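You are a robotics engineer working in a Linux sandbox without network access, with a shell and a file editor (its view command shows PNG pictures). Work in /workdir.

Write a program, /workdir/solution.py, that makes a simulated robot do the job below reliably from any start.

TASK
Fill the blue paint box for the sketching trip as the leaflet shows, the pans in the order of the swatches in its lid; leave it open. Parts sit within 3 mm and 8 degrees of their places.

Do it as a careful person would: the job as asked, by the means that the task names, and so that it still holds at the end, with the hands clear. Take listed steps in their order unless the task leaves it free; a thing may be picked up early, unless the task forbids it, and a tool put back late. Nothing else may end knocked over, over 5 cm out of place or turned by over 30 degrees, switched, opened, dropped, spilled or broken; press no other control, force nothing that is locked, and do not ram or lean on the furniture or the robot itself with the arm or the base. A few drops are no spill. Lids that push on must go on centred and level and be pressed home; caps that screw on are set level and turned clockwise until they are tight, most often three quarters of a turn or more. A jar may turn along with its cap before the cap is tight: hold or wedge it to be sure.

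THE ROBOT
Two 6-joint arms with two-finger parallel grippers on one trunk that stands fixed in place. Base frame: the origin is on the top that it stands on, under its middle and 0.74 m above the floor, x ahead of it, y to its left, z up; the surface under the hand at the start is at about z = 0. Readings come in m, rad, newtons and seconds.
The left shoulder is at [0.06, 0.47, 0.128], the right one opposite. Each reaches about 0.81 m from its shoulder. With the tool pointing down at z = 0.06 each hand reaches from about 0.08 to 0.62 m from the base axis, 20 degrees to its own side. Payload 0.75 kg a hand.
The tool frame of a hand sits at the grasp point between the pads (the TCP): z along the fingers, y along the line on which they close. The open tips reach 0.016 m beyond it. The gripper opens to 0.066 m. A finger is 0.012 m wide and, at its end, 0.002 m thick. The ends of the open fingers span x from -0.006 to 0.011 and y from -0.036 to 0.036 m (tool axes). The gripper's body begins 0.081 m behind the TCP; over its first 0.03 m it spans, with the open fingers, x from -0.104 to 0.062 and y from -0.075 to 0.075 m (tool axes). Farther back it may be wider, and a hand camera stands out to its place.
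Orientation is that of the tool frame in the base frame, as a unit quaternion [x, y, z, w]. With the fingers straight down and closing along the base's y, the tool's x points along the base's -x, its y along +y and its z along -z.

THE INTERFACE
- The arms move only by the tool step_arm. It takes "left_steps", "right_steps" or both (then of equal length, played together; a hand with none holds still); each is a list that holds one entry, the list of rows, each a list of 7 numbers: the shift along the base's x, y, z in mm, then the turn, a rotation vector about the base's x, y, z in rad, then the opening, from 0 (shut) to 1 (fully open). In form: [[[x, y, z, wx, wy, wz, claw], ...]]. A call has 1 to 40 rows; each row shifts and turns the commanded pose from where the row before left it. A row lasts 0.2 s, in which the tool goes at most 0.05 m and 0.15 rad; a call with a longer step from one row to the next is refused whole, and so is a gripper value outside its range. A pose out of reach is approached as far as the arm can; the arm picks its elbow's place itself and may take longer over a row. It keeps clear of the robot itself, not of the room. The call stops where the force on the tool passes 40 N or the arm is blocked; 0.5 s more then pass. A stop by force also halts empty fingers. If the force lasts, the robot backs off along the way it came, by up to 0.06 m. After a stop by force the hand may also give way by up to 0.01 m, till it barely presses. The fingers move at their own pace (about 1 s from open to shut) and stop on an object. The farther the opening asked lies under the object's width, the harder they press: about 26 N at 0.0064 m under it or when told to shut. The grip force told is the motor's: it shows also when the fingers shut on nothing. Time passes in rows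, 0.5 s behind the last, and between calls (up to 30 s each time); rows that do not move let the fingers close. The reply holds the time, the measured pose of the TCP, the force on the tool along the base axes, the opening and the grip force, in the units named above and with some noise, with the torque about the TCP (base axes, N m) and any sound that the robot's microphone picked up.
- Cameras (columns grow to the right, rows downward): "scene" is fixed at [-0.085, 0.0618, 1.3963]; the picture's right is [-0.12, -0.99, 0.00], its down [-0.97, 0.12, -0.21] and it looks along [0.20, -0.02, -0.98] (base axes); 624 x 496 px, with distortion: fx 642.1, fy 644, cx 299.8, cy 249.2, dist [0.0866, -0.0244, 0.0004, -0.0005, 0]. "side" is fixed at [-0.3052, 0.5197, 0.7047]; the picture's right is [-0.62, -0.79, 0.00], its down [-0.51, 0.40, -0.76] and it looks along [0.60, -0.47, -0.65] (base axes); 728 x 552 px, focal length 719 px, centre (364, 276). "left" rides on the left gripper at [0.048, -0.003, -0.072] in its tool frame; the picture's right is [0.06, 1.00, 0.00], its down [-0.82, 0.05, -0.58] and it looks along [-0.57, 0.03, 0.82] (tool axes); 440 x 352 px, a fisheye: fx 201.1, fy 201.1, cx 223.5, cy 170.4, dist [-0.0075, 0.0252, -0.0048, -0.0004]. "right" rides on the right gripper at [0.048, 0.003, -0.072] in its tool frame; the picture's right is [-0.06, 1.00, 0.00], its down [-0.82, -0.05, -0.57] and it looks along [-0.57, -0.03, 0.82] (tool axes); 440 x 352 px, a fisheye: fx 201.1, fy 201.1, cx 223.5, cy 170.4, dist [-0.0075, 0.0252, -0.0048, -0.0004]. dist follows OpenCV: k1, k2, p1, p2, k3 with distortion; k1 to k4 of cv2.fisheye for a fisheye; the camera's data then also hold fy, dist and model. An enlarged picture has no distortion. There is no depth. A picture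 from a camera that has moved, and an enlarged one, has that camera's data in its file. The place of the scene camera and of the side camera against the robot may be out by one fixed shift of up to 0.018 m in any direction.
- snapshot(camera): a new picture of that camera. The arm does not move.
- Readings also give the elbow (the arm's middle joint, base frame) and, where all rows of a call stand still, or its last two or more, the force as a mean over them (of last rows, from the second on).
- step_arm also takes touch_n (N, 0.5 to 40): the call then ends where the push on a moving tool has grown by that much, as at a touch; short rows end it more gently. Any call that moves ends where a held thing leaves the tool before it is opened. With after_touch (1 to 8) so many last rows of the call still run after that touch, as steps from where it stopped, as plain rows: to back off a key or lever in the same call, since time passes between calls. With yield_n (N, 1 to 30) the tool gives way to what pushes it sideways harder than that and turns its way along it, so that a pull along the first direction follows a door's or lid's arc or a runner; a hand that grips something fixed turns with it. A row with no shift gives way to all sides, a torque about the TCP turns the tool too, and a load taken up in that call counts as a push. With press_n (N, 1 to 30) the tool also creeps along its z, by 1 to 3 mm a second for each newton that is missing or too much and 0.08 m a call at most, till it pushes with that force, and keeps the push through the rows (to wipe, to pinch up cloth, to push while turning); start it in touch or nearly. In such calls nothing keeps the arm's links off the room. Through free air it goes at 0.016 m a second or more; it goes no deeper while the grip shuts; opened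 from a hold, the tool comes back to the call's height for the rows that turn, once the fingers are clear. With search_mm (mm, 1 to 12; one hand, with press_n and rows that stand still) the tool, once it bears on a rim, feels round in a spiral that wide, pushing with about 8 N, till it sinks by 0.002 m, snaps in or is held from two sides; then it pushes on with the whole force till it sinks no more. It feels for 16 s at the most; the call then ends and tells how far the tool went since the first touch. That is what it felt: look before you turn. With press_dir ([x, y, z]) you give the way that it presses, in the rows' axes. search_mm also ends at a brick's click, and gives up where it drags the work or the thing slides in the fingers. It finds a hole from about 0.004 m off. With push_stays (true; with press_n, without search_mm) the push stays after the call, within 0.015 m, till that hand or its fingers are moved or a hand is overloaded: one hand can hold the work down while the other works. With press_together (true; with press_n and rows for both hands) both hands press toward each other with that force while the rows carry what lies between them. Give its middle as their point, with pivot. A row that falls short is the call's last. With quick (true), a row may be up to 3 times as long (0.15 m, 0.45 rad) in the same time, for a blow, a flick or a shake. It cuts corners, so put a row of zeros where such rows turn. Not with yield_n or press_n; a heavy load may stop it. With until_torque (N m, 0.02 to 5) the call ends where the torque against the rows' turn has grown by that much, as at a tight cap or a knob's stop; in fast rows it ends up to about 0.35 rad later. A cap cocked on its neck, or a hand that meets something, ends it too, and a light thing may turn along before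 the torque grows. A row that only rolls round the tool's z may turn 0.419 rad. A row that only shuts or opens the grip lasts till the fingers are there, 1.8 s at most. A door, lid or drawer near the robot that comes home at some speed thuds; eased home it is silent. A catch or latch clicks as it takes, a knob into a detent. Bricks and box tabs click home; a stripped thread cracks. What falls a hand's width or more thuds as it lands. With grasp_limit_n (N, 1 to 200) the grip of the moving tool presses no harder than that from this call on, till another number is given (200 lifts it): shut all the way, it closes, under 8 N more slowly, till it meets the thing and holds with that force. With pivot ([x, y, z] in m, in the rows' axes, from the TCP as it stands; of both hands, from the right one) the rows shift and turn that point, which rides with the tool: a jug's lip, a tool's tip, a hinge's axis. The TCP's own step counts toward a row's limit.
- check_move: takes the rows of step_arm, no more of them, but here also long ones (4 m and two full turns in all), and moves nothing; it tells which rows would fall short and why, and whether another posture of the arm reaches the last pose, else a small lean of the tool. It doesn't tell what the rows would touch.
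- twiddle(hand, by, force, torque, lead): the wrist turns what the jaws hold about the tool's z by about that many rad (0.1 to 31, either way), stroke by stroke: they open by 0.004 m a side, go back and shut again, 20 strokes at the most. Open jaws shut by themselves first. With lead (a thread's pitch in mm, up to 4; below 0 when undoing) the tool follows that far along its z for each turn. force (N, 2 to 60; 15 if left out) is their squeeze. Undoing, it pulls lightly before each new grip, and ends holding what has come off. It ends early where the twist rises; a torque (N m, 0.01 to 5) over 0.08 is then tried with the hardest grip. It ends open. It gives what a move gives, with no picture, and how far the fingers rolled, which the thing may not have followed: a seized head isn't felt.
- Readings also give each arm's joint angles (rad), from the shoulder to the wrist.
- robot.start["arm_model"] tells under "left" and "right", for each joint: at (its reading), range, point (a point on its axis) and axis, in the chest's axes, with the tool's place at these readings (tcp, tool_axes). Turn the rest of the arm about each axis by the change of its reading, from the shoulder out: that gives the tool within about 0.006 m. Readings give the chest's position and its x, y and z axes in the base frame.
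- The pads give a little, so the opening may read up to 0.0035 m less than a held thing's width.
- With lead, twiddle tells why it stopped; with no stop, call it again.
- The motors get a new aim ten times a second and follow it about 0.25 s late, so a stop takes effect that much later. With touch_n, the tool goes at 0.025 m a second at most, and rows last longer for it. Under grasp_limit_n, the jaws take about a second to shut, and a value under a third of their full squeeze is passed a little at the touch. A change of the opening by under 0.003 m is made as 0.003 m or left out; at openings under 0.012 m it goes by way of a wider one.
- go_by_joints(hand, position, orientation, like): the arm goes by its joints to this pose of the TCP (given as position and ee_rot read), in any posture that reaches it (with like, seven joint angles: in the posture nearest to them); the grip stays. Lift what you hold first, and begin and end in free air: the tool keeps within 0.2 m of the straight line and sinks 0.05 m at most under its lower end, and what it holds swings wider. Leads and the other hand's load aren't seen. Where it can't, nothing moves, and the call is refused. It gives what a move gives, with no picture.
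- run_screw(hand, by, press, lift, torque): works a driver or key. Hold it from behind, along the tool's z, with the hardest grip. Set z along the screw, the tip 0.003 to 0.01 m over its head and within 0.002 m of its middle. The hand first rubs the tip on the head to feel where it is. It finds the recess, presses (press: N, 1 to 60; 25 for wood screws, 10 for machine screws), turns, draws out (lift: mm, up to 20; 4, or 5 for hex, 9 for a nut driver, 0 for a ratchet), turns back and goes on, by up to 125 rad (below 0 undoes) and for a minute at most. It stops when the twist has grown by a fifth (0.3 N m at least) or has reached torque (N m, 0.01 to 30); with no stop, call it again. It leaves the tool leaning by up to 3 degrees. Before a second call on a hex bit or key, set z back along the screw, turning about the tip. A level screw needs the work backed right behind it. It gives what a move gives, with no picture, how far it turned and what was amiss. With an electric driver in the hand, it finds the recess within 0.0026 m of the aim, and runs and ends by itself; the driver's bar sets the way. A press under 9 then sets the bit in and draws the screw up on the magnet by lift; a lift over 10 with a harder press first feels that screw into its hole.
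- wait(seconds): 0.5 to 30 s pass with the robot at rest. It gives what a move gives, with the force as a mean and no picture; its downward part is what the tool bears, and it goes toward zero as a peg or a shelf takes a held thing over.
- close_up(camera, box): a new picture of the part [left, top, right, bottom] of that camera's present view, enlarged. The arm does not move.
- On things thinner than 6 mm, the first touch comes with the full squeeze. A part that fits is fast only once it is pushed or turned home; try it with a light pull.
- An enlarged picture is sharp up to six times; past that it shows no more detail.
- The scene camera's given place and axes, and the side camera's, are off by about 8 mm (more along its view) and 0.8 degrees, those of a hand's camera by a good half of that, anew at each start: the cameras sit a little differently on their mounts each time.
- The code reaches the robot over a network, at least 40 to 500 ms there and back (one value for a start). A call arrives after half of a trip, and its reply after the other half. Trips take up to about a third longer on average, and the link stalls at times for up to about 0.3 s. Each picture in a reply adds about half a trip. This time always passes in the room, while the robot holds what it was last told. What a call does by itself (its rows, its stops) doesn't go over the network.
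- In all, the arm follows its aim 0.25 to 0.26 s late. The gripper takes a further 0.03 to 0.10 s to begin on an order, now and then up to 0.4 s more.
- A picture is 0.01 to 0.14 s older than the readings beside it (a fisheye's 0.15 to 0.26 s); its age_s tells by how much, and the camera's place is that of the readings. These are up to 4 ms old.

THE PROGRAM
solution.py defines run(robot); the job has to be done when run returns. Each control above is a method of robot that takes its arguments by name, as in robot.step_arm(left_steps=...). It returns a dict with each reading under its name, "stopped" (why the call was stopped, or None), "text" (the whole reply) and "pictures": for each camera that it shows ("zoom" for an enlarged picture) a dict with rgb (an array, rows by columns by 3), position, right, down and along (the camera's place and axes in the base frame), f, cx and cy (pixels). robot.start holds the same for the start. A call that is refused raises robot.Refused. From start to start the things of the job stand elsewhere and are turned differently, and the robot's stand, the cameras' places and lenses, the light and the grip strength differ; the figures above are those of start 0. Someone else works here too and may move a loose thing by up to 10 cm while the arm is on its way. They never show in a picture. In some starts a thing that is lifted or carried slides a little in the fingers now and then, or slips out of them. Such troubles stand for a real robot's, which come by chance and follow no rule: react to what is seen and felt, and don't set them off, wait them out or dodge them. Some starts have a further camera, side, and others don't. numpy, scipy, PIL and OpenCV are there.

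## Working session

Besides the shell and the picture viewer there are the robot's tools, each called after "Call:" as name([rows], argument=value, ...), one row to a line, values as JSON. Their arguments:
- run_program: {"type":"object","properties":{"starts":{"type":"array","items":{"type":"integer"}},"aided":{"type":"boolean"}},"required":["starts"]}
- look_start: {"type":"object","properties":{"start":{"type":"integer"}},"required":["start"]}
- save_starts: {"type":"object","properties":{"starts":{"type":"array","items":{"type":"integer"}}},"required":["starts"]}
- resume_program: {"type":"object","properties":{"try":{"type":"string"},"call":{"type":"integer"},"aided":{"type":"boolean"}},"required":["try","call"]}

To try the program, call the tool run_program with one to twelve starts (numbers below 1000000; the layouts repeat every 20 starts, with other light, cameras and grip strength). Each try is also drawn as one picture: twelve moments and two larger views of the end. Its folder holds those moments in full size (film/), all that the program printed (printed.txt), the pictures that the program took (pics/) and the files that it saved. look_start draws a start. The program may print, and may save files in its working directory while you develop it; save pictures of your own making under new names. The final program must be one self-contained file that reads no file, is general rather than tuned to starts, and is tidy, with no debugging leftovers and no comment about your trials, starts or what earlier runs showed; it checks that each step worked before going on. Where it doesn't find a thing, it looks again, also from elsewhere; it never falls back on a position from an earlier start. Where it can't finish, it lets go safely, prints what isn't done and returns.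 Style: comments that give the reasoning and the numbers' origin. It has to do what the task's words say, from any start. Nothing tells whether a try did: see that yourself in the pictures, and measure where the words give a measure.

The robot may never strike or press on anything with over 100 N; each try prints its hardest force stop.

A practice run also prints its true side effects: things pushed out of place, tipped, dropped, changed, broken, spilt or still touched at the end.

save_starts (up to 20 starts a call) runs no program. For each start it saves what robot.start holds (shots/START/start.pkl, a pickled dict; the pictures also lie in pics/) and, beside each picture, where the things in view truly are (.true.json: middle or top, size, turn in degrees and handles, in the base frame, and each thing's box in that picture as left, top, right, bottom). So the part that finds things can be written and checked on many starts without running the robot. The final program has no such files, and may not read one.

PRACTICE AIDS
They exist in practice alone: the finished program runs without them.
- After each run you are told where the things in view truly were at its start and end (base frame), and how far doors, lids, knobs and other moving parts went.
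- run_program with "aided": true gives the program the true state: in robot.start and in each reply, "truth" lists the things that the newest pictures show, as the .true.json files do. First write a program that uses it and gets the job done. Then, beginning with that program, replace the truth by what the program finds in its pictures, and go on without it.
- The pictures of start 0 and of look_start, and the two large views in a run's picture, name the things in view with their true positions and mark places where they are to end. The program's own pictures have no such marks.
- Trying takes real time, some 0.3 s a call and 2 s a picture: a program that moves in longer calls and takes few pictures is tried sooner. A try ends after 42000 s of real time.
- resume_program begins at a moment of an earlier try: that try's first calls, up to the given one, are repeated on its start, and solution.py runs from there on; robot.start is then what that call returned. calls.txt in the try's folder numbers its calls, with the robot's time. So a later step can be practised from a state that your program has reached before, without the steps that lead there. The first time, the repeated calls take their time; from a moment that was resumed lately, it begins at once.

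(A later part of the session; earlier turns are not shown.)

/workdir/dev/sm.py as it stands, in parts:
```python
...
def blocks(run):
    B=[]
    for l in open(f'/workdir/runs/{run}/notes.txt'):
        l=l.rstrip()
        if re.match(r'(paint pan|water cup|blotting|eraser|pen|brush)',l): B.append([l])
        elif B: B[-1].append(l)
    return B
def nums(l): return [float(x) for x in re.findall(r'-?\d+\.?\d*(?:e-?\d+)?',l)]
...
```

View /workdir/dev/m.png

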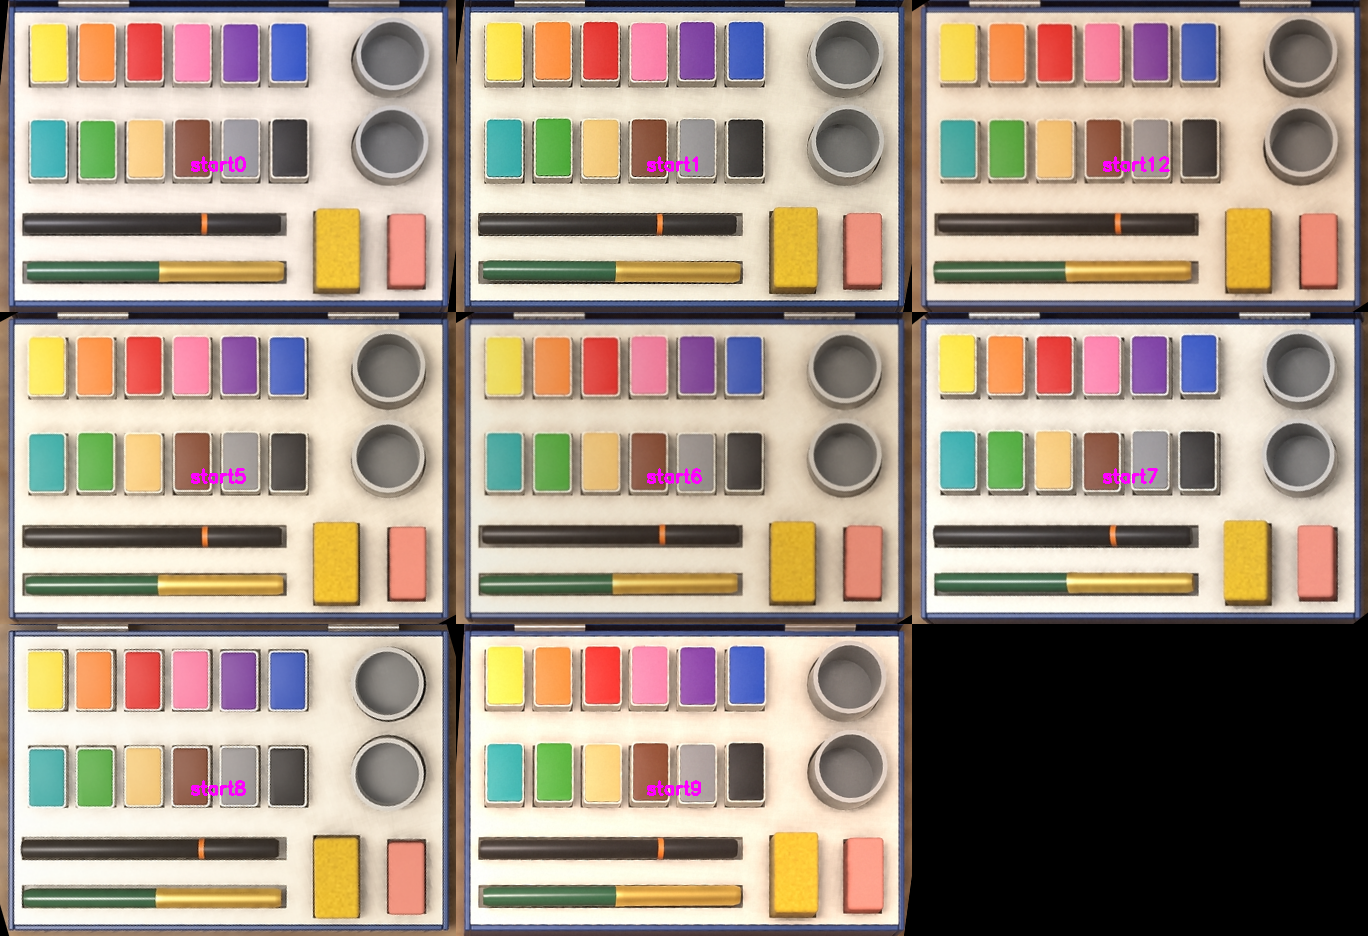

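```bash
cd /workdir/dev && cat > t48.py <<'E'
import sys,glob
from sm import *
for f in sorted(glob.glob(f'/workdir/runs/{sys.argv[1]}_start*')):
    run=f.split('/')[-1]
    if len(sys.argv)>3 and run.split('start')[1] not in sys.argv[3].split(','): continue
    for b in blocks(run):
        if not b[0].startswith(tuple(sys.argv[2].split(','))): continue
        s=run[9:]+' '+b[0]
        for l in b[1:]:
            t=l.split()[0]; n=nums(l)
            if t=='final': break
            if t=='plan': s+=f' {l.split()[1][0]}{n[1]:.0f}'
            if t=='inspect': s+=f' i{n[0]:.1f}'
            if t=='hold': s+=f' h({n[2]:.1f},{n[4]:.1f},{n[6]:.1f})'
            if t in('dip','slide','level','check'): s+=f' {t[0]}({n[0]:.1f},{n[1]:.1f},{n[2]:.1f},t{n[5]:.1f})'
            if t=='in': s+=f' => {n[0]} {n[1]:.1f} {n[2]:.1f}'
            if t=='seated': s+=f' => {n[2]:.1f} {n[3]:.1f} {n[4]:.1f}'
            if t=='TROUBLE': s+=' '+l[8:40]
        print(s)
E
python3 t48.py 016 pen,brush | cut -c1-250
```

```text
0 pen r50 i1.0 h(-0.1,0.5,-0.7) d(-3.8,-0.7,-5.8,t4.3) s(2.1,0.5,-8.6,t2.5) s(2.7,1.0,-11.6,t0.4) l(3.1,0.1,-7.6,t0.0) => 0.95 -1.4 0.5
0 brush r50 i0.9 h(0.2,0.5,-0.4) d(-3.1,1.1,-2.8,t7.0) d(-2.5,1.2,-4.1,t5.4) s(1.9,1.4,-8.0,t3.0) s(4.3,3.0,-7.9,t3.4) l(2.9,1.0,-5.4,t1.6) => 0.8 0.0 0.6
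1 pen r50 i0.8 h(0.2,-1.8,-2.5) d(-2.7,1.6,-5.1,t6.7) s(2.6,2.8,-6.8,t5.5) l(2.1,1.7,-6.2,t2.8) => 0.81 -1.6 0.6
1 brush r50 i0.8 h(-0.3,1.0,-0.3) d(-3.9,-0.4,-9.5,t1.3) s(2.2,0.5,-10.4,t1.6) l(2.7,0.6,-6.4,t1.3) => 0.79 1.1 -2.9 it doesn't lie in its groove
1 brush r50 i0.8 r50 h(-0.0,-0.2,-0.1) d(-4.8,1.4,-6.4,t7.3) s(2.5,1.4,-7.6,t6.2) l(1.8,-0.5,-6.5,t3.9) => 0.8 -1.5 -2.9 it doesn't lie in its groove
1 brush l-50 i0.8 l50 h(0.7,-1.8,-2.4) d(-4.9,-0.5,-3.5,t9.3) d(-4.8,-0.3,-6.1,t6.7) s(2.4,1.0,-5.1,t8.0) l(2.8,2.0,-6.1,t3.9) => 0.7 0.9 0.6
12 pen r50 i0.9 h(0.1,0.1,-0.2) d(-3.4,1.4,-4.9,t5.1) s(2.1,1.2,-7.2,t3.5) s(4.8,3.0,-9.1,t2.1) l(2.4,0.7,-5.0,t1.9) => 0.68 1.3 -2.1 it doesn't lie in its groove
12 pen l-50 i0.9 l-50 h(0.5,-0.1,-0.6) d(-4.1,0.4,-6.4,t8.6) s(1.5,1.0,-7.8,t7.3) s(2.5,1.7,-9.2,t6.6) l(1.6,0.3,-8.0,t4.2) => 0.66 -4.7 -2.7 it doesn't lie in its groove
12 pen r50 i0.8 r50 h(2.3,3.8,0.4) d(-3.7,-0.4,-5.2,t9.0) s(1.1,1.2,-8.9,t6.1) s(3.1,2.5,-9.8,t5.5) l(1.4,0.5,-6.2,t4.8) => 0.65 0.2 0.3
12 brush r50 i0.8 h(0.4,0.7,-0.5) d(-3.4,-0.7,-7.8,t2.0) s(3.1,0.0,-8.6,t1.8) l(3.2,0.2,-5.8,t1.2) => 0.79 1.6 0.5
5 pen r50 i0.9 h(-0.1,0.6,-0.1) r50
5 pen r50 i0.9 h(0.1,0.5,-0.2) h(0.2,0.0,0.1) d(-3.3,-0.2,-5.2,t3.0) s(2.1,0.6,-9.0,t0.9) s(4.6,1.7,-9.0,t0.9) l(2.9,0.5,-4.3,t0.7) => 0.76 -0.0 -2.9 it doesn't lie in its groove
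5 pen r50 i0.8 r50 h(-1.4,2.1,8.4) d(-4.2,0.2,-7.3,t12.5) s(3.1,1.3,-7.4,t12.8) l(1.8,1.7,-4.7,t11.9) => 1.0 -0.7 0.5
5 brush r50 i0.8 h(0.2,0.4,-0.3) d(-3.5,1.3,-5.1,t5.5) s(2.3,0.3,-7.8,t3.5) l(2.4,-0.1,-6.6,t1.0) => 0.8 -4.8 -3.3 it doesn't lie in its groove
5 brush r50 i0.8 r50 h(-0.2,-0.1,-0.4) d(-3.7,1.5,-6.4,t6.8) s(1.8,1.4,-9.2,t4.1) s(5.0,2.7,-10.6,t4.1) l(2.8,0.7,-6.2,t3.4) => 0.8 -1.0 -2.7 it doesn't lie in its groove
5 brush l-50 i0.9 l-50 h(0.1,0.1,1.7) d(-4.0,-0.6,-7.9,t5.7) s(2.3,0.4,-9.1,t4.5) l(1.1,-0.8,-6.1,t4.1) => 0.76 -0.0 0.8
6 pen r50 i0.9 h(0.7,-0.0,-0.5) r50
6 pen r50 i1.0 h(0.1,0.4,-0.4) d(-3.8,1.1,-6.4,t3.1) s(1.8,-0.5,-9.0,t1.3) s(1.8,0.1,-10.4,t0.8) s(4.0,1.2,-10.5,t1.0) l(2.9,0.9,-5.7,t0.7) => 0.81 -0.3 0.6
6 brush r50 i0.9 h(-0.1,0.5,0.0) d(-4.0,0.1,-6.8,t4.6) s(2.1,-0.1,-9.7,t2.1) s(2.0,-0.0,-12.1,t0.8) s(5.2,1.3,-12.0,t0.9) l(2.0,0.5,-7.7,t0.7) => 0.75 1.8 -3.0 it doesn't lie in its groove
6 brush r50 i0.8 r50 h(0.3,-0.0,-1.8) d(-3.6,1.2,-5.6,t6.4) s(1.7,0.6,-7.3,t5.5) s(2.6,1.7,-9.1,t4.7) l(2.0,1.0,-5.8,t3.4) => 1.0 -0.9 0.7
7 pen r50 i0.8 h(0.2,0.2,-0.4) d(-3.7,-0.3,-5.0,t5.0) s(2.7,0.4,-6.9,t3.4) l(2.4,-0.0,-5.7,t1.0) => 0.73 -1.6 0.4
7 brush r50 i0.8 h(0.1,0.5,-0.6) d(-3.6,1.6,-3.3,t6.0) d(-3.9,1.3,-5.6,t4.1) s(3.4,1.3,-7.0,t2.7) l(2.1,1.1,-5.9,t1.0) => 1.0 -0.8 0.7
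8 pen r50 i0.8 h(-0.2,0.9,-0.3) d(-4.1,0.9,-7.3,t2.0) s(2.2,1.4,-8.5,t1.2) l(2.4,0.9,-5.2,t1.0) => 0.81 -2.1 -0.7
8 brush r50 i0.8 h(-0.5,1.6,3.1) d(-3.3,-0.2,-6.0,t6.3) s(0.6,0.3,-8.4,t4.5) s(3.3,1.5,-8.8,t4.3) l(1.7,-0.6,-6.6,t2.7) => 1.0 -0.9 -0.8
9 pen r50 i0.9 h(-0.1,1.0,0.4) d(-3.4,-0.1,-5.5,t3.5) s(3.3,-0.0,-6.7,t2.9) l(3.0,-0.5,-4.8,t0.9) => 0.89 -1.5 -0.4
9 brush r50 i0.7 h(-1.3,-0.2,0.2) d(-3.2,1.4,-5.5,t4.8) s(2.7,0.8,-7.9,t3.4) l(3.0,0.9,-7.3,t0.4) => 0.75 -1.9 0.8
9 brush r50 i0.9 r50 h(0.8,-0.0,-0.1) it isn't seen in the fingers r50
9 brush r50 i0.7 the fingers don't get down to it
9 brush r50 i0.7 h(0.8,0.3,-3.1) r50
9 brush r50 i0.9 h(-0.6,0.5,-0.3) d(-4.5,-0.9,-5.4,t6.8) s(1.7,-1.2,-8.0,t5.1) s(3.1,-0.6,-9.7,t4.1) l(2.2,-2.0,-5.6,t3.9) => 0.69 -1.4 -3.4 it doesn't lie in its groove
9 brush r50 i0.8 r50 h(0.4,0.0,-0.1) d(-3.8,0.3,-4.4,t7.2) s(1.8,-0.3,-7.8,t4.8) s(2.0,0.2,-10.3,t3.4) s(4.0,1.2,-10.7,t2.9) l(3.0,-0.0,-6.5,t2.8) => 0.73 0.9 0.7
```

```bash
cd /workdir; wc -l src/*
```

```text
   77 src/10_geometry.py
  223 src/20_views.py
   58 src/30_box.py
  103 src/40_kinematics.py
  328 src/50_parts.py
  211 src/60_arm.py
  205 src/70_room.py
  544 src/80_job.py
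 1749 total
```

```bash
cd /workdir; cat src/80_job*
```

```text
# ---------------------------------------------------------------------------
# The job.
# ---------------------------------------------------------------------------

# Yaw (degrees, for the left arm), lean (degrees) and distance (mm) of the calibration views.
# They differ enough to tell the joints' errors apart; the first ones keep well above the table.
CALIBRATION_VIEWS = ((0, 10, 270), (-50, -20, 300), (-140, -15, 260), (-90, -15, 190), (-90, 10, 230),
                     (-30, -15, 190), (45, 25, 200), (90, 25, 170), (100, 10, 230))
LEANS = np.array([0, 10, -10, 20, -20, 28, -28]) * DEG       # leaning lengthens the reach
TRAVEL_HEIGHT = 55.0       # of the fingertips: a carried part clears the cups, and wouldn't fall far
LOOK_HEIGHT = 30.0         # of the fingertips over where they will grip
HOVER_HEIGHT = 16.0        # of a part over the insert: clear of the parts that are in
ATTEMPTS = 8               # for each part


def raised(T, height):
    """The tool pose T with the fingertips at least this high."""
    return moved(T, UP * max(0.0, height - (T @ TIP)[2, 3]))


class Job:
    def __init__(self, robot):
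        self.room = Room(robot)
        self.arms = [Arm(robot, side) for side in ("left", "right")]
        self.grips_tried = []       # as tool poses, so that a grip that fails isn't the first choice again

    # ----- getting about

    def ease(self, arm, T, things=(), opening=0.0):
        """1 for a tool pose with room to spare, falling below 0 where joints, hand or fingers have none."""
        fingers = apply(T, fingertip_points(opening))
        return min(1.0, arm.reach_margin(T) / 0.35, arm.reach_margin(moved(T, UP * 45)) / 0.25,
                   (self.room.clearance(apply(T, HAND_POINTS)) - 8) / 25, (arm.base_clearance(T) - 5) / 15,
                   *((thing.distance(fingers).min() + 1) / 4 for thing in things))

    def route_ease(self, arm, route):
        """The same for the worst point of a route."""
        points = HAND_POINTS
        if arm.held:
            points = np.vstack([points, apply(inv(arm.hold), arm.held.corners())])
        joints = [arm.kin.readings_for(T) for T in route]
        poses = [arm.kin.true_tool(q) for q0, q1 in zip(joints, joints[1:]) for q in arm.between(q0, q1, 20)]
        return min(min(self.room.clearance(apply(T, points)) / 25, arm.base_clearance(T) / 20,
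                       (arm.reach_margin(T) + 0.1) / 0.1, 1.0) for T in poses)

    def travel(self, arm, T):
        """Up, across and down to T; by way of the open table if the straight way is tight."""
        here = arm.tool()
        up, over = raised(here, TRAVEL_HEIGHT), raised(T, TRAVEL_HEIGHT)
        routes = [[]]
        for via in ((260, 280), (260, 130), (180, 220), (340, 220)):
            tip = (via[0], -arm.kin.sign * via[1], max(up[2, 3], over[2, 3]) - TIP[2, 3])
            before, after = (moved(S, tip - (S @ TIP)[:3, 3]) for S in (up, over))
            routes += [[before], [after], [before, after]]
        good = min(self.route_ease(arm, [S, S]) for S in (up, over)) - 0.1
        route = next((r for r in routes if self.route_ease(arm, [up, *r, over]) > good), None)
        if route is None:
            route = max(routes, key=lambda r: self.route_ease(arm, [up, *r, over]))
        if route: note("   via", len(route), round(good, 2), round(self.route_ease(arm, [up, *route, over]), 2))  #DBG
        legs = [(up, SLOW)] * bool(up[2, 3] > here[2, 3]) + [(S, FAST) for S in (*route, over)]
        arm.move(*legs, *[(T, SLOW)] * bool(over[2, 3] > T[2, 3]))

    def park(self, arm):
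        """To the arm's own side, out of the other's way and the scene camera's view; low, if it carries."""
        if arm.held:
            here = raised(arm.tool(), TRAVEL_HEIGHT)
            target = moved(here, np.r_[np.array((250, -330 * arm.kin.sign)) - here[:2, 3], 0])
        else:
            target = tool_pose((240, -500 * arm.kin.sign, 260))
        if norm(arm.miss(target)) < 40:
            return
        if self.room.box is None:
            arm.move((raised(arm.tool(), 200), FAST), (target, FAST))
        else:
            self.travel(arm, target)

    def take_turn(self, arm):
        for other in self.arms:
            if other is not arm:
                self.park(other)

    def find_box(self):
        for arm in self.arms:
            self.park(arm)
        self.room.find_box()

    # ----- calibration

    def calibration_poses(self, arm):
        """Tool poses from which the camera, looking past the fingertips, has the insert in the middle."""
        camera = arm.kin.mount()[:3, 3]
        for yaw, lean, distance in CALIBRATION_VIEWS:
            aim = camera + distance * unit(TIP[:3, 3] - camera)
            for toward_arm in (0, 30, 60):
                T = tool_pose((0, 0, 0), -arm.kin.sign * yaw * DEG, lean * DEG)
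                T = moved(T, self.room.box[:3, 3] + (0, -arm.kin.sign * toward_arm, 0) - apply(T, aim))
                if arm.reach_margin(T) > 0.05 and self.room.clearance(apply(T, HAND_POINTS)) > 35:
                    yield T
                    break

    def calibrate(self, arm):
        """Learn the arm's errors from views of the box, which must have stayed where it was meanwhile."""
        for _ in range(4):
            box, edges, sightings = self.room.box, self.room.box_edges(), []
            arm.kin.errors[:] = 0
            fingers_seen = False
            for T in self.calibration_poses(arm):
                arm.move((T, FAST))
                fingers_seen = fingers_seen or arm.find_fingertips()
                spread = [30, 30, 30, 0.1, 0.1, 0.1]
                rough = rough_box(arm.look(), edges, box, spread, (40, 40, 20, 10, 5))
                view = arm.look(apply(rough.pose, INSERT_CORNERS))
                fit = fit_edges(view, paleness(view), edges, rough.pose, box, spread, (4, 2, 1.5))
                note("cal", arm.side, fingers_seen, round(rough.share, 2), round(fit.share, 2), fit.count)  #DBG
                if fit.share > 0.6 and fit.count > 250:
                    sighting, errors = (view.joints, box @ inv(fit.pose) @ view.camera), arm.kin.errors
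                    if arm.kin.calibrate(sightings + [sighting]).max() < 2.5:
                        sightings.append(sighting)
                    else:
                        arm.kin.errors = errors
            self.find_box()
            shift = twist_of(inv(box) @ self.room.box)
            note("calibrated", arm.side, len(sightings), shift, arm.kin.errors * np.r_[[1e3] * 9, [1] * 6, [1e3] * 3])  #DBG
            if fingers_seen and len(sightings) >= 4 and norm(shift[:3]) < 0.7 and abs(shift[5]) < 0.3 * DEG:
                self.room.origin = arm.kin.errors[9:12].copy()
                return
        raise Trouble(f"the {arm.side} arm could not be calibrated on the box")

    # ----- which thing is which

    def survey(self):
        self.find_box()
        self.room.survey()
        for f in self.room.finds: note("   find", f.shape.name, round(f.score, 2), f.pose[:2, 3], round(yaw_of(f.pose) / DEG), f.colour.round())  #DBG

    def match(self, part):
        """The find that is this part, or None. Pans and swatches are paired so that all fit best."""
        finds = [find for find in self.room.finds if find.shape is part.shape]
        if part.shape is not PAN or not finds:
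            return max(finds, key=lambda find: find.score, default=None)
        pans = self.room.waiting(PAN)
        cost = np.array([[paint_mismatch(find.colour, pan.swatch) + 0.3 * max(0, 0.55 - find.score)
                          for find in finds] for pan in pans])
        # Leaving a swatch without a pan costs as much as a clearly different colour.
        cost = np.hstack([cost, np.full((len(pans), len(pans)), 0.17)])
        column = linear_sum_assignment(cost**2)[1][pans.index(part)]
        note("   match", part.name, cost[pans.index(part), :len(finds)], column)  #DBG
        return finds[column] if column < len(finds) else None

    def search(self, part):
        """Look for a part from above, then with the hand cameras, first where the mast blocks the view."""
        self.survey()
        for x, y in sorted(((x, y) for x in (110, 280, 450) for y in (-360, -180, 0, 180, 360)),
                           key=lambda place: np.hypot(*place)):
            if self.match(part):
                break
            views = [(arm, tool_pose((x + 70 * np.cos(yaw), y + 70 * np.sin(yaw), 130), yaw + np.pi, 15 * DEG))
                     for arm in self.arms for yaw in np.arange(8) * 45 * DEG]
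            arm, T = max(views, key=lambda view: self.ease(*view) - 0.1 * (view[0].kin.sign * y > 0))
            if self.ease(arm, T) > 0:
                self.take_turn(arm)
                arm.asked_opening = FULL_OPENING
                self.travel(arm, T)
                view = arm.look(block_corners((x - 120, x + 120), (y - 120, y + 120), (0,)))
                keep("search", view=view)  #DBG
                self.room.gather(view, (x, y), 160)
        return self.match(part)

    # ----- planning

    def way_in(self, arm, part, hold):
        """The easiest way to put in a part held like this: the ease, its turn in the pocket, its low corner."""
        shape, box = part.shape, self.room.box
        place = (box @ part.seat)[:3, 3]
        things = [thing for thing in self.room.placed_things() if thing.distance(place) < 60]
        outward = unit((place - arm.kin.shoulder)[:2]) @ box[:2, :2]
        ways = []
        for corner in shape.low_corners():
            # A long part leads with the end away from the fingers, which then can't lever it out.
            if corner[0] * hold[0, 3] > 25:
                continue
            # A slide toward the shoulder turns that joint round, and the part rises as it does.
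            # The best slide runs across the arm, and away from the neighbour that is already in.
            out = outward @ unit(np.array(corner))
            drawback = (0.6 * max(0, -out - 0.2) + 0.15 * max(0, out - 0.3) + 0.05 * (corner[0] > 0)
                        + 0.2 * part.failures.count((arm, corner)))
            for turn in shape.alike():
                T = box @ part.entering(corner, -shape.depth, 0) @ flat(0, 0, 0, turn) @ hold
                ease = self.ease(arm, T, things, shape.width(hold) + 2 * FINGER_GAP)
                ways.append((ease * np.exp(-drawback) if ease > 0 else ease, turn, corner))
        return max(ways, key=lambda way: way[0])

    def neighbours(self, find):
        return [other for other in self.room.finds + self.room.placed_things() + [self.room.case()]
                if other.score > 0.5 and other is not find and -2 < other.distance(find.pose[:3, 3]) < 100]

    def grasps(self, find, arms):
        """All ways to take a thing where it lies, as (ease, arm, hold), the easiest first."""
        shape, things, grasps = find.shape, self.neighbours(find), []
        for arm in arms:
            for lean in LEANS:
                for x, yaw, drawback in shape.grips():
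                    T = find.pose @ tool_pose((x, 0, shape.tip_height + 5 * abs(np.sin(lean))), yaw, lean)
                    if self.room.on_insert(find):
                        T, low = raised(T, BOX_TOP + 1), T
                        drawback += 0.2 * (T - low)[2, 3]
                    hold = inv(find.pose) @ T
                    ease = self.ease(arm, T, things, shape.width(hold) + 2 * FINGER_GAP)
                    drawback += 0.4 * sum(other is arm and abs(S - T)[:3, 3].max() < 15 and abs(S - T)[:3, :3].max() < 0.25
                                          for other, S in self.grips_tried)
                    if ease > 0:
                        grasps.append((ease - drawback - 0.8 * abs(lean - 3 * DEG), arm, hold))
        return sorted(grasps, key=lambda grasp: -grasp[0])

    def plan(self, part, find, arms=None):
        """The arm and the hold for taking a part, and whether they can bring it all the way."""
        grasps = self.grasps(find, arms or self.arms)
        if not grasps:
            raise Trouble("it lies where no hand can take it")
        best, best_ease = None, -np.inf
        for ease, arm, hold in grasps:
            if ease + 1 <= best_ease:
                break
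            onward = self.way_in(arm, part, hold)[0]
            ease += onward if onward > 0 else -0.5       # it would have to be set down and taken anew
            if ease > best_ease:
                best, best_ease = (arm, hold, onward > 0), ease
        note("   plan", best[0].side, round(best_ease, 2), "" if best[2] else "inf", twist_of(best[1] @ TIP @ inv(DOWN)))  #DBG
        return best

    # ----- taking

    def inspect(self, arm, find, hold):
        """Measure a find from close above. False if it isn't there."""
        shape = find.shape
        self.take_turn(arm)
        arm.asked_opening = min(shape.width(hold) + 24, FULL_OPENING)
        self.travel(arm, moved(find.pose @ hold, UP * LOOK_HEIGHT))
        if self.room.on_box(find):
            # In the lid, in a pocket, on the insert or on other parts, and perhaps askew.
            heights, tilt = BOX_TOP + np.array([-13, -shape.depth, 0, 7]), 0.15
        else:
            heights, tilt = {shape.rest_height, 0.0}, 0.01
        guesses = [upright(find.pose, z) for z in heights]
        view = arm.look(np.vstack([apply(guess, shape.corners(7)) for guess in guesses]))
        fit = max((shape.measure(view, guess, [4, 4, 3, tilt, tilt, 0.1]) for guess in guesses),
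                  key=lambda fit: fit.count)
        note("   inspect", round(fit.share, 2), fit.count, twist_of(inv(find.pose) @ fit.pose) * DG)  #DBG
        keep("inspect", name=shape.name, view=view, T=find.pose, F=fit.pose)  #DBG
        if fit.share < 0.55:
            return False
        find.pose = fit.pose if tilt > 0.1 else upright(fit.pose, fit.pose[2, 3])
        find.score = max(find.score, 1.0)
        colours = view.colours(apply(fit.pose, PATCH + UP * shape.size[2]))
        if len(colours):
            find.colour = np.median(colours, 0) * WOOD / wood_colour(view.rgb)
        return True

    def take(self, arm, find, hold):
        shape, T = find.shape, find.pose @ hold
        self.grips_tried.append((arm, T))
        arm.asked_opening = shape.width(hold) + 2 * FINGER_GAP
        above = shape.size[2] - shape.tip_height + 5
        arm.descend(T, (above + 6, above, above / 2, 1))
        for _ in range(4):
            miss = arm.miss(T)
            note("   take miss", miss)  #DBG
            if abs(miss[2]) < 1.1 and norm(miss[:2]) < 2.5:
                break
            arm.descend(T, (0,))
            if min(miss[2], arm.miss(T)[2]) > 4:
                raise Trouble("the fingers don't get down to it")
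        arm.grip(shape, find.pose)
        note("   grip", arm.opening())  #DBG
        if not arm.holds():
            raise Trouble("the fingers missed it")
        self.room.finds = [other for other in self.room.finds if norm(other.pose[:2, 3] - find.pose[:2, 3]) > 12]

    def measure_hold(self, arm):
        """See how the part really sits in the fingers, since it may slide there."""
        arm.settle()
        if not arm.holds():
            raise Trouble("it slipped out")
        shape, guess = arm.held, arm.held_pose()
        view = arm.look(apply(guess, shape.corners(5)))
        view.hidden[:] = 0
        fit = shape.measure(view, guess, [1 if shape.long else 3, 3, 3, 0.06, 0.06, 0.04], arm.held_size())
        note("   hold", round(fit.share, 2), fit.count, twist_of(inv(guess) @ fit.pose) * DG, arm.opening())  #DBG
        keep("hold", name=shape.name, view=view, T=guess, F=fit.pose, size=arm.held_size())  #DBG
        if fit.share < 0.45:
            raise Trouble("it isn't seen in the fingers")
        arm.hold = inv(fit.pose) @ view.tool

    # ----- putting in

    def sight_box(self, arm, part):
        """The box's pose as this hand sees it near a pocket, free of the arm's errors. None if it has gone."""
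        box = self.room.box
        tip = apply(inv(box) @ arm.tool(), TIP[:3, 3])
        if part.shape.long:
            # The nearly shut fingers hide all edges that run across the groove, except near the box's end.
            ahead = np.sign((inv(box) @ arm.tool())[0, 0]) * 72 - tip[0]
            vantage = raised(moved(arm.tool(), ahead * box[:3, 0]), BOX_TOP + 28)
            if self.ease(arm, vantage) > -0.2:
                arm.move((raised(arm.tool(), BOX_TOP + 28), SLOW), (vantage, SLOW))
                tip[0] += ahead
        view = arm.look(apply(box @ pose((*tip[:2], 0)), block_corners((-65, 0, 65), (-80, 0, 80), (0,))))
        near = Find(arm.held, arm.held_pose()) if arm.held else Find(part.shape, box @ part.seat)
        for thing in self.room.placed_things() + [near]:
            corners = apply(thing.pose, thing.shape.corners(1.5))
            view.hide(np.c_[corners[:, :2], np.maximum(corners[:, 2], BOX_TOP)])
        # Calibrated, the arm knows the box's height and tilt better than the few edges in sight do.
        pale, edges, spread = paleness(view), self.room.box_edges(), [3, 3, 0.3, 0.002, 0.002, 0.02]
        fit = max((fit_edges(view, pale, edges, box, box, spread, reaches)
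                   for reaches in ((8, 5, 3, 2), (20, 12, 6, 3, 2))), key=lambda fit: fit.count)
        note("   box", round(fit.share, 2), fit.count, twist_of(inv(box @ part.mouth) @ fit.pose @ part.mouth) * DG)  #DBG
        keep("box", name=part.name, view=view, T=box, F=fit.pose, E=edges)  #DBG
        if fit.share < 0.6 or fit.count < 30:
            return None
        self.room.box = upright(fit.pose, BOX_TOP)
        return fit.pose

    def insert(self, arm, part, box, turn, corner):
        """Put the held part into its pocket; False if it doesn't go in.

        The pockets leave half a millimetre a side and the arm lands within two. So the part comes
        down tilted and off centre, dips its low corner in and slides that into the pocket's corner.
        """
        shape = part.shape

        def tool_at(height, shift, tilt=1.0):
            return box @ part.entering(corner, height, shift, tilt) @ flat(0, 0, 0, turn) @ arm.hold

        def foot():
            return apply(inv(box @ part.mouth) @ arm.held_pose(), shape.foot())

        def lowest():
            return foot()[:, 2].min()

        def trace(tag): note("     ", tag, foot().mean(0)[:2] * np.where(corner, corner, 1), foot()[:, 2].min().round(1), foot()[:, 2].max().round(1), "yaw", round(wrap(yaw_of(inv(box) @ arm.held_pose()) - turn) / DEG, 2), "tip", round((inv(box) @ arm.tool() @ TIP)[2, 3], 1))  #DBG
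        start = -shape.offset
        if norm(arm.miss(tool_at(HOVER_HEIGHT, start))) > 20:
            self.travel(arm, tool_at(HOVER_HEIGHT, start))
        arm.descend(tool_at(0, start), (10, 6, 3))
        trace("above")  #DBG
        for height in (2.5, 2, 2):
            if abs(foot().mean(0)[:2] - start * np.array(corner)).max() < 1.3:
                break
            arm.descend(tool_at(0, start), (height,))
            trace("again")  #DBG
        height = -shape.dip
        arm.move((tool_at(height, start), CREEP))
        trace("dip")  #DBG
        if lowest() > 0.6 * height:
            height -= 1.3
            arm.move((tool_at(height, start), CREEP), touching=True)
            trace("dip")  #DBG
        if lowest() > -0.5:
            return False
        # The wrist gives by about 4 mm per newton, so sliding too far does no harm. Once the
        # high sides have slipped off the rim, the part sinks.
        legs = [(tool_at(height - shape.sink / 4, 3), 2)]
        for shift in (3.5, 7, 10):
            arm.move(*legs, (tool_at(height - shape.sink, shift), 2), touching=True)
            trace("slide")  #DBG
            legs = []
            if (shape.sink and lowest() < -shape.fall - 1.7) or (foot().mean(0)[:2] * corner).max() > 2.2:
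                break
        height = max(lowest() - 2.5, -shape.depth - 1) if shape.sink else height
        arm.move((tool_at(height, 1.5, shape.last_tilt), 2), touching=True)
        trace("level")  #DBG
        if shape.long:
            return lowest() < -2
        # Had it stayed on the rim, it would have been pushed up in the fingers, which the readings don't show.
        self.measure_hold(arm)
        trace("check")  #DBG
        if foot()[:, 2].mean() > -2 or foot()[:, 2].max() > -0.8:
            return False
        if lowest() > 1.5 - shape.depth:
            arm.move((tool_at(-shape.depth, 0.5, 0), 2), touching=True)
            trace("home")  #DBG
        return True

    def put_in(self, arm, part):
        """Carry the held part to its pocket and leave it there. False if this hold won't do."""
        for _ in range(3):
            ease, turn, corner = self.way_in(arm, part, arm.hold)
            note("   way", round(ease, 2), round(turn / DEG), corner)  #DBG
            if ease < -0.1:
                break
            hover = self.room.box @ part.entering(corner, HOVER_HEIGHT, 0) @ flat(0, 0, 0, turn) @ arm.hold
            if norm(arm.miss(hover)) > 30:
                self.travel(arm, hover)
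            self.measure_hold(arm)
            if (arm.hold @ TIP)[2, 3] < part.shape.tip_height - 2.3:
                break       # the fingers would land on the insert first
            box = self.sight_box(arm, part)
            if box is None:
                self.find_box()
                continue
            done = self.insert(arm, part, box, turn, corner)
            if done:
                arm.release()
            arm.lift(24)
            if done:
                return True
            part.failures.append((arm, corner))
        return False

    def sits(self, arm, part, T):
        """Whether a part that this hand's camera sees at T sits in its pocket.

        It is measured to half a millimetre; on the rim, its middle is higher by 2.5 mm at least.
        """
        box = self.sight_box(arm, part)
        error = inv((self.room.box if box is None else box) @ part.seat) @ T
        note("   seated", 1.0, 0, twist_of(error) * DG, arm.reply["time"])  #DBG
        return norm(error[:2, 3]) < 2.2 and abs(error[2, 3]) < 2.5 and tilt_of(error) < 5 * DEG

    def seated(self, arm, part):
        """Look whether the part that the arm has just let go of sits in its pocket."""
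        if part.shape.long:
            self.find_box()
            if not self.room.in_place([part]):
                raise Trouble("it doesn't lie in its groove")
            return True
        seat = self.room.box @ part.seat
        view = arm.look(apply(seat, part.shape.corners(7)))
        fit = part.shape.measure(view, seat, [3, 3, 3, 0.08, 0.08, 0.03], sunk=part.shape.depth)
        keep("seated", name=part.shape.name, view=view, T=seat, F=fit.pose)  #DBG
        if fit.share < 0.8: note("   share", fit.share)  #DBG
        if fit.share < 0.55:
            raise Trouble("it isn't seen in its pocket")
        if self.sits(arm, part, fit.pose):
            return True
        self.room.finds.append(Find(part.shape, fit.pose, 2.0, part.colour))
        return False

    def set_down(self, arm, part):
        """Leave the held part on a bare place from which it can be taken to its pocket."""
        shape = arm.held
        for point in self.room.bare_places(np.hypot(*shape.size[:2]) / 2 + 14)[:40]:
            for yaw in np.arange(8) * 45 * DEG:
                find = Find(shape, flat(*point, yaw), colour=part.colour)
                T = find.pose @ arm.hold
                if self.ease(arm, T) > 0.5 and self.plan(part, find)[2]:
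                    self.travel(arm, moved(T, UP * 20))
                    arm.descend(T, (10, 4, -1))
                    arm.release()
                    self.room.finds.append(find)
                    return
        raise Trouble("there is no bare place to set it down")

    # ----- the whole

    def bring(self, part):
        """One attempt at a step of the leaflet."""
        find = self.match(part) or self.search(part)
        if find is None:
            raise Trouble("it can't be found")
        arm, hold, _ = self.plan(part, find)
        colour = find.colour
        if not self.inspect(arm, find, hold):
            self.room.mistakes.append(find)
            raise Trouble("it isn't where it was seen")
        if self.match(part) is not find:
            return
        if self.room.on_box(find):
            if not part.shape.long and self.sits(arm, part, find.pose):
                part.placed = True
                self.room.finds.remove(find)
                return
            hold = self.plan(part, find, [arm])[1]
            self.travel(arm, moved(find.pose @ hold, UP * LOOK_HEIGHT))
        part.colour = colour
        self.take(arm, find, hold)
        if self.put_in(arm, part):
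            part.placed = self.seated(arm, part)
        else:
            self.set_down(arm, part)

    def clear_hands(self, part):
        """Leave nothing between the fingers: set it down on the table, or if that fails, let go where it is."""
        for arm in self.arms:
            try:
                arm.settle()
                if arm.holds():
                    keep("trouble", view=arm.look(), T=arm.held_pose(), name=arm.held.name)  #DBG
                    self.set_down(arm, part)
            except Trouble as trouble:
                print(f"{part.name}: {trouble}")
            if arm.held:
                note("   at", arm.held_pose()[:3, 3], arm.opening(), arm.reply["time"])  #DBG
                arm.release()

    def complete(self, part):
        """Attempt a step till the part sits, with a new look at the table after each trouble."""
        troubled = False
        for _ in range(ATTEMPTS):
            note(part.name)  #DBG
            try:
                if troubled or not self.room.finds:
                    self.survey()
                    keep("trouble scene", view=self.room.box_view)  #DBG
                troubled = False
                self.bring(part)
            except Trouble as trouble:
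                print(f"{part.name}: {trouble}")
                note("TROUBLE", trouble)  #DBG
                troubled = True
                self.clear_hands(part)
            if part.placed:
                return

    def run(self):
        self.find_box()
        for arm in self.arms:
            self.calibrate(arm)
        self.room.read_swatches()
        for part in self.room.parts:
            self.complete(part)
        # A part may have been knocked out since; what looks doubtful from above gets a closer look.
        note("final")  #DBG
        self.find_box()
        placed = [part for part in self.room.parts if part.placed]
        good = self.room.in_place(placed)
        for part in placed:
            if part not in good:
                part.placed = False
                self.room.finds = [Find(part.shape, self.room.box @ part.seat, 2.0, part.colour)]
                self.complete(part)
        for arm in self.arms:
            self.park(arm)
        self.find_box(); self.room.in_place([])  #DBG


def run(robot):
    job = Job(robot)
    try:
        job.run()
    except Trouble as trouble:
        print(f"Stopping: {trouble}")
    missing = [part.name for part in job.room.waiting()]
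    print("Not in place: " + ", ".join(missing) if missing else "The paint box is filled.")
```

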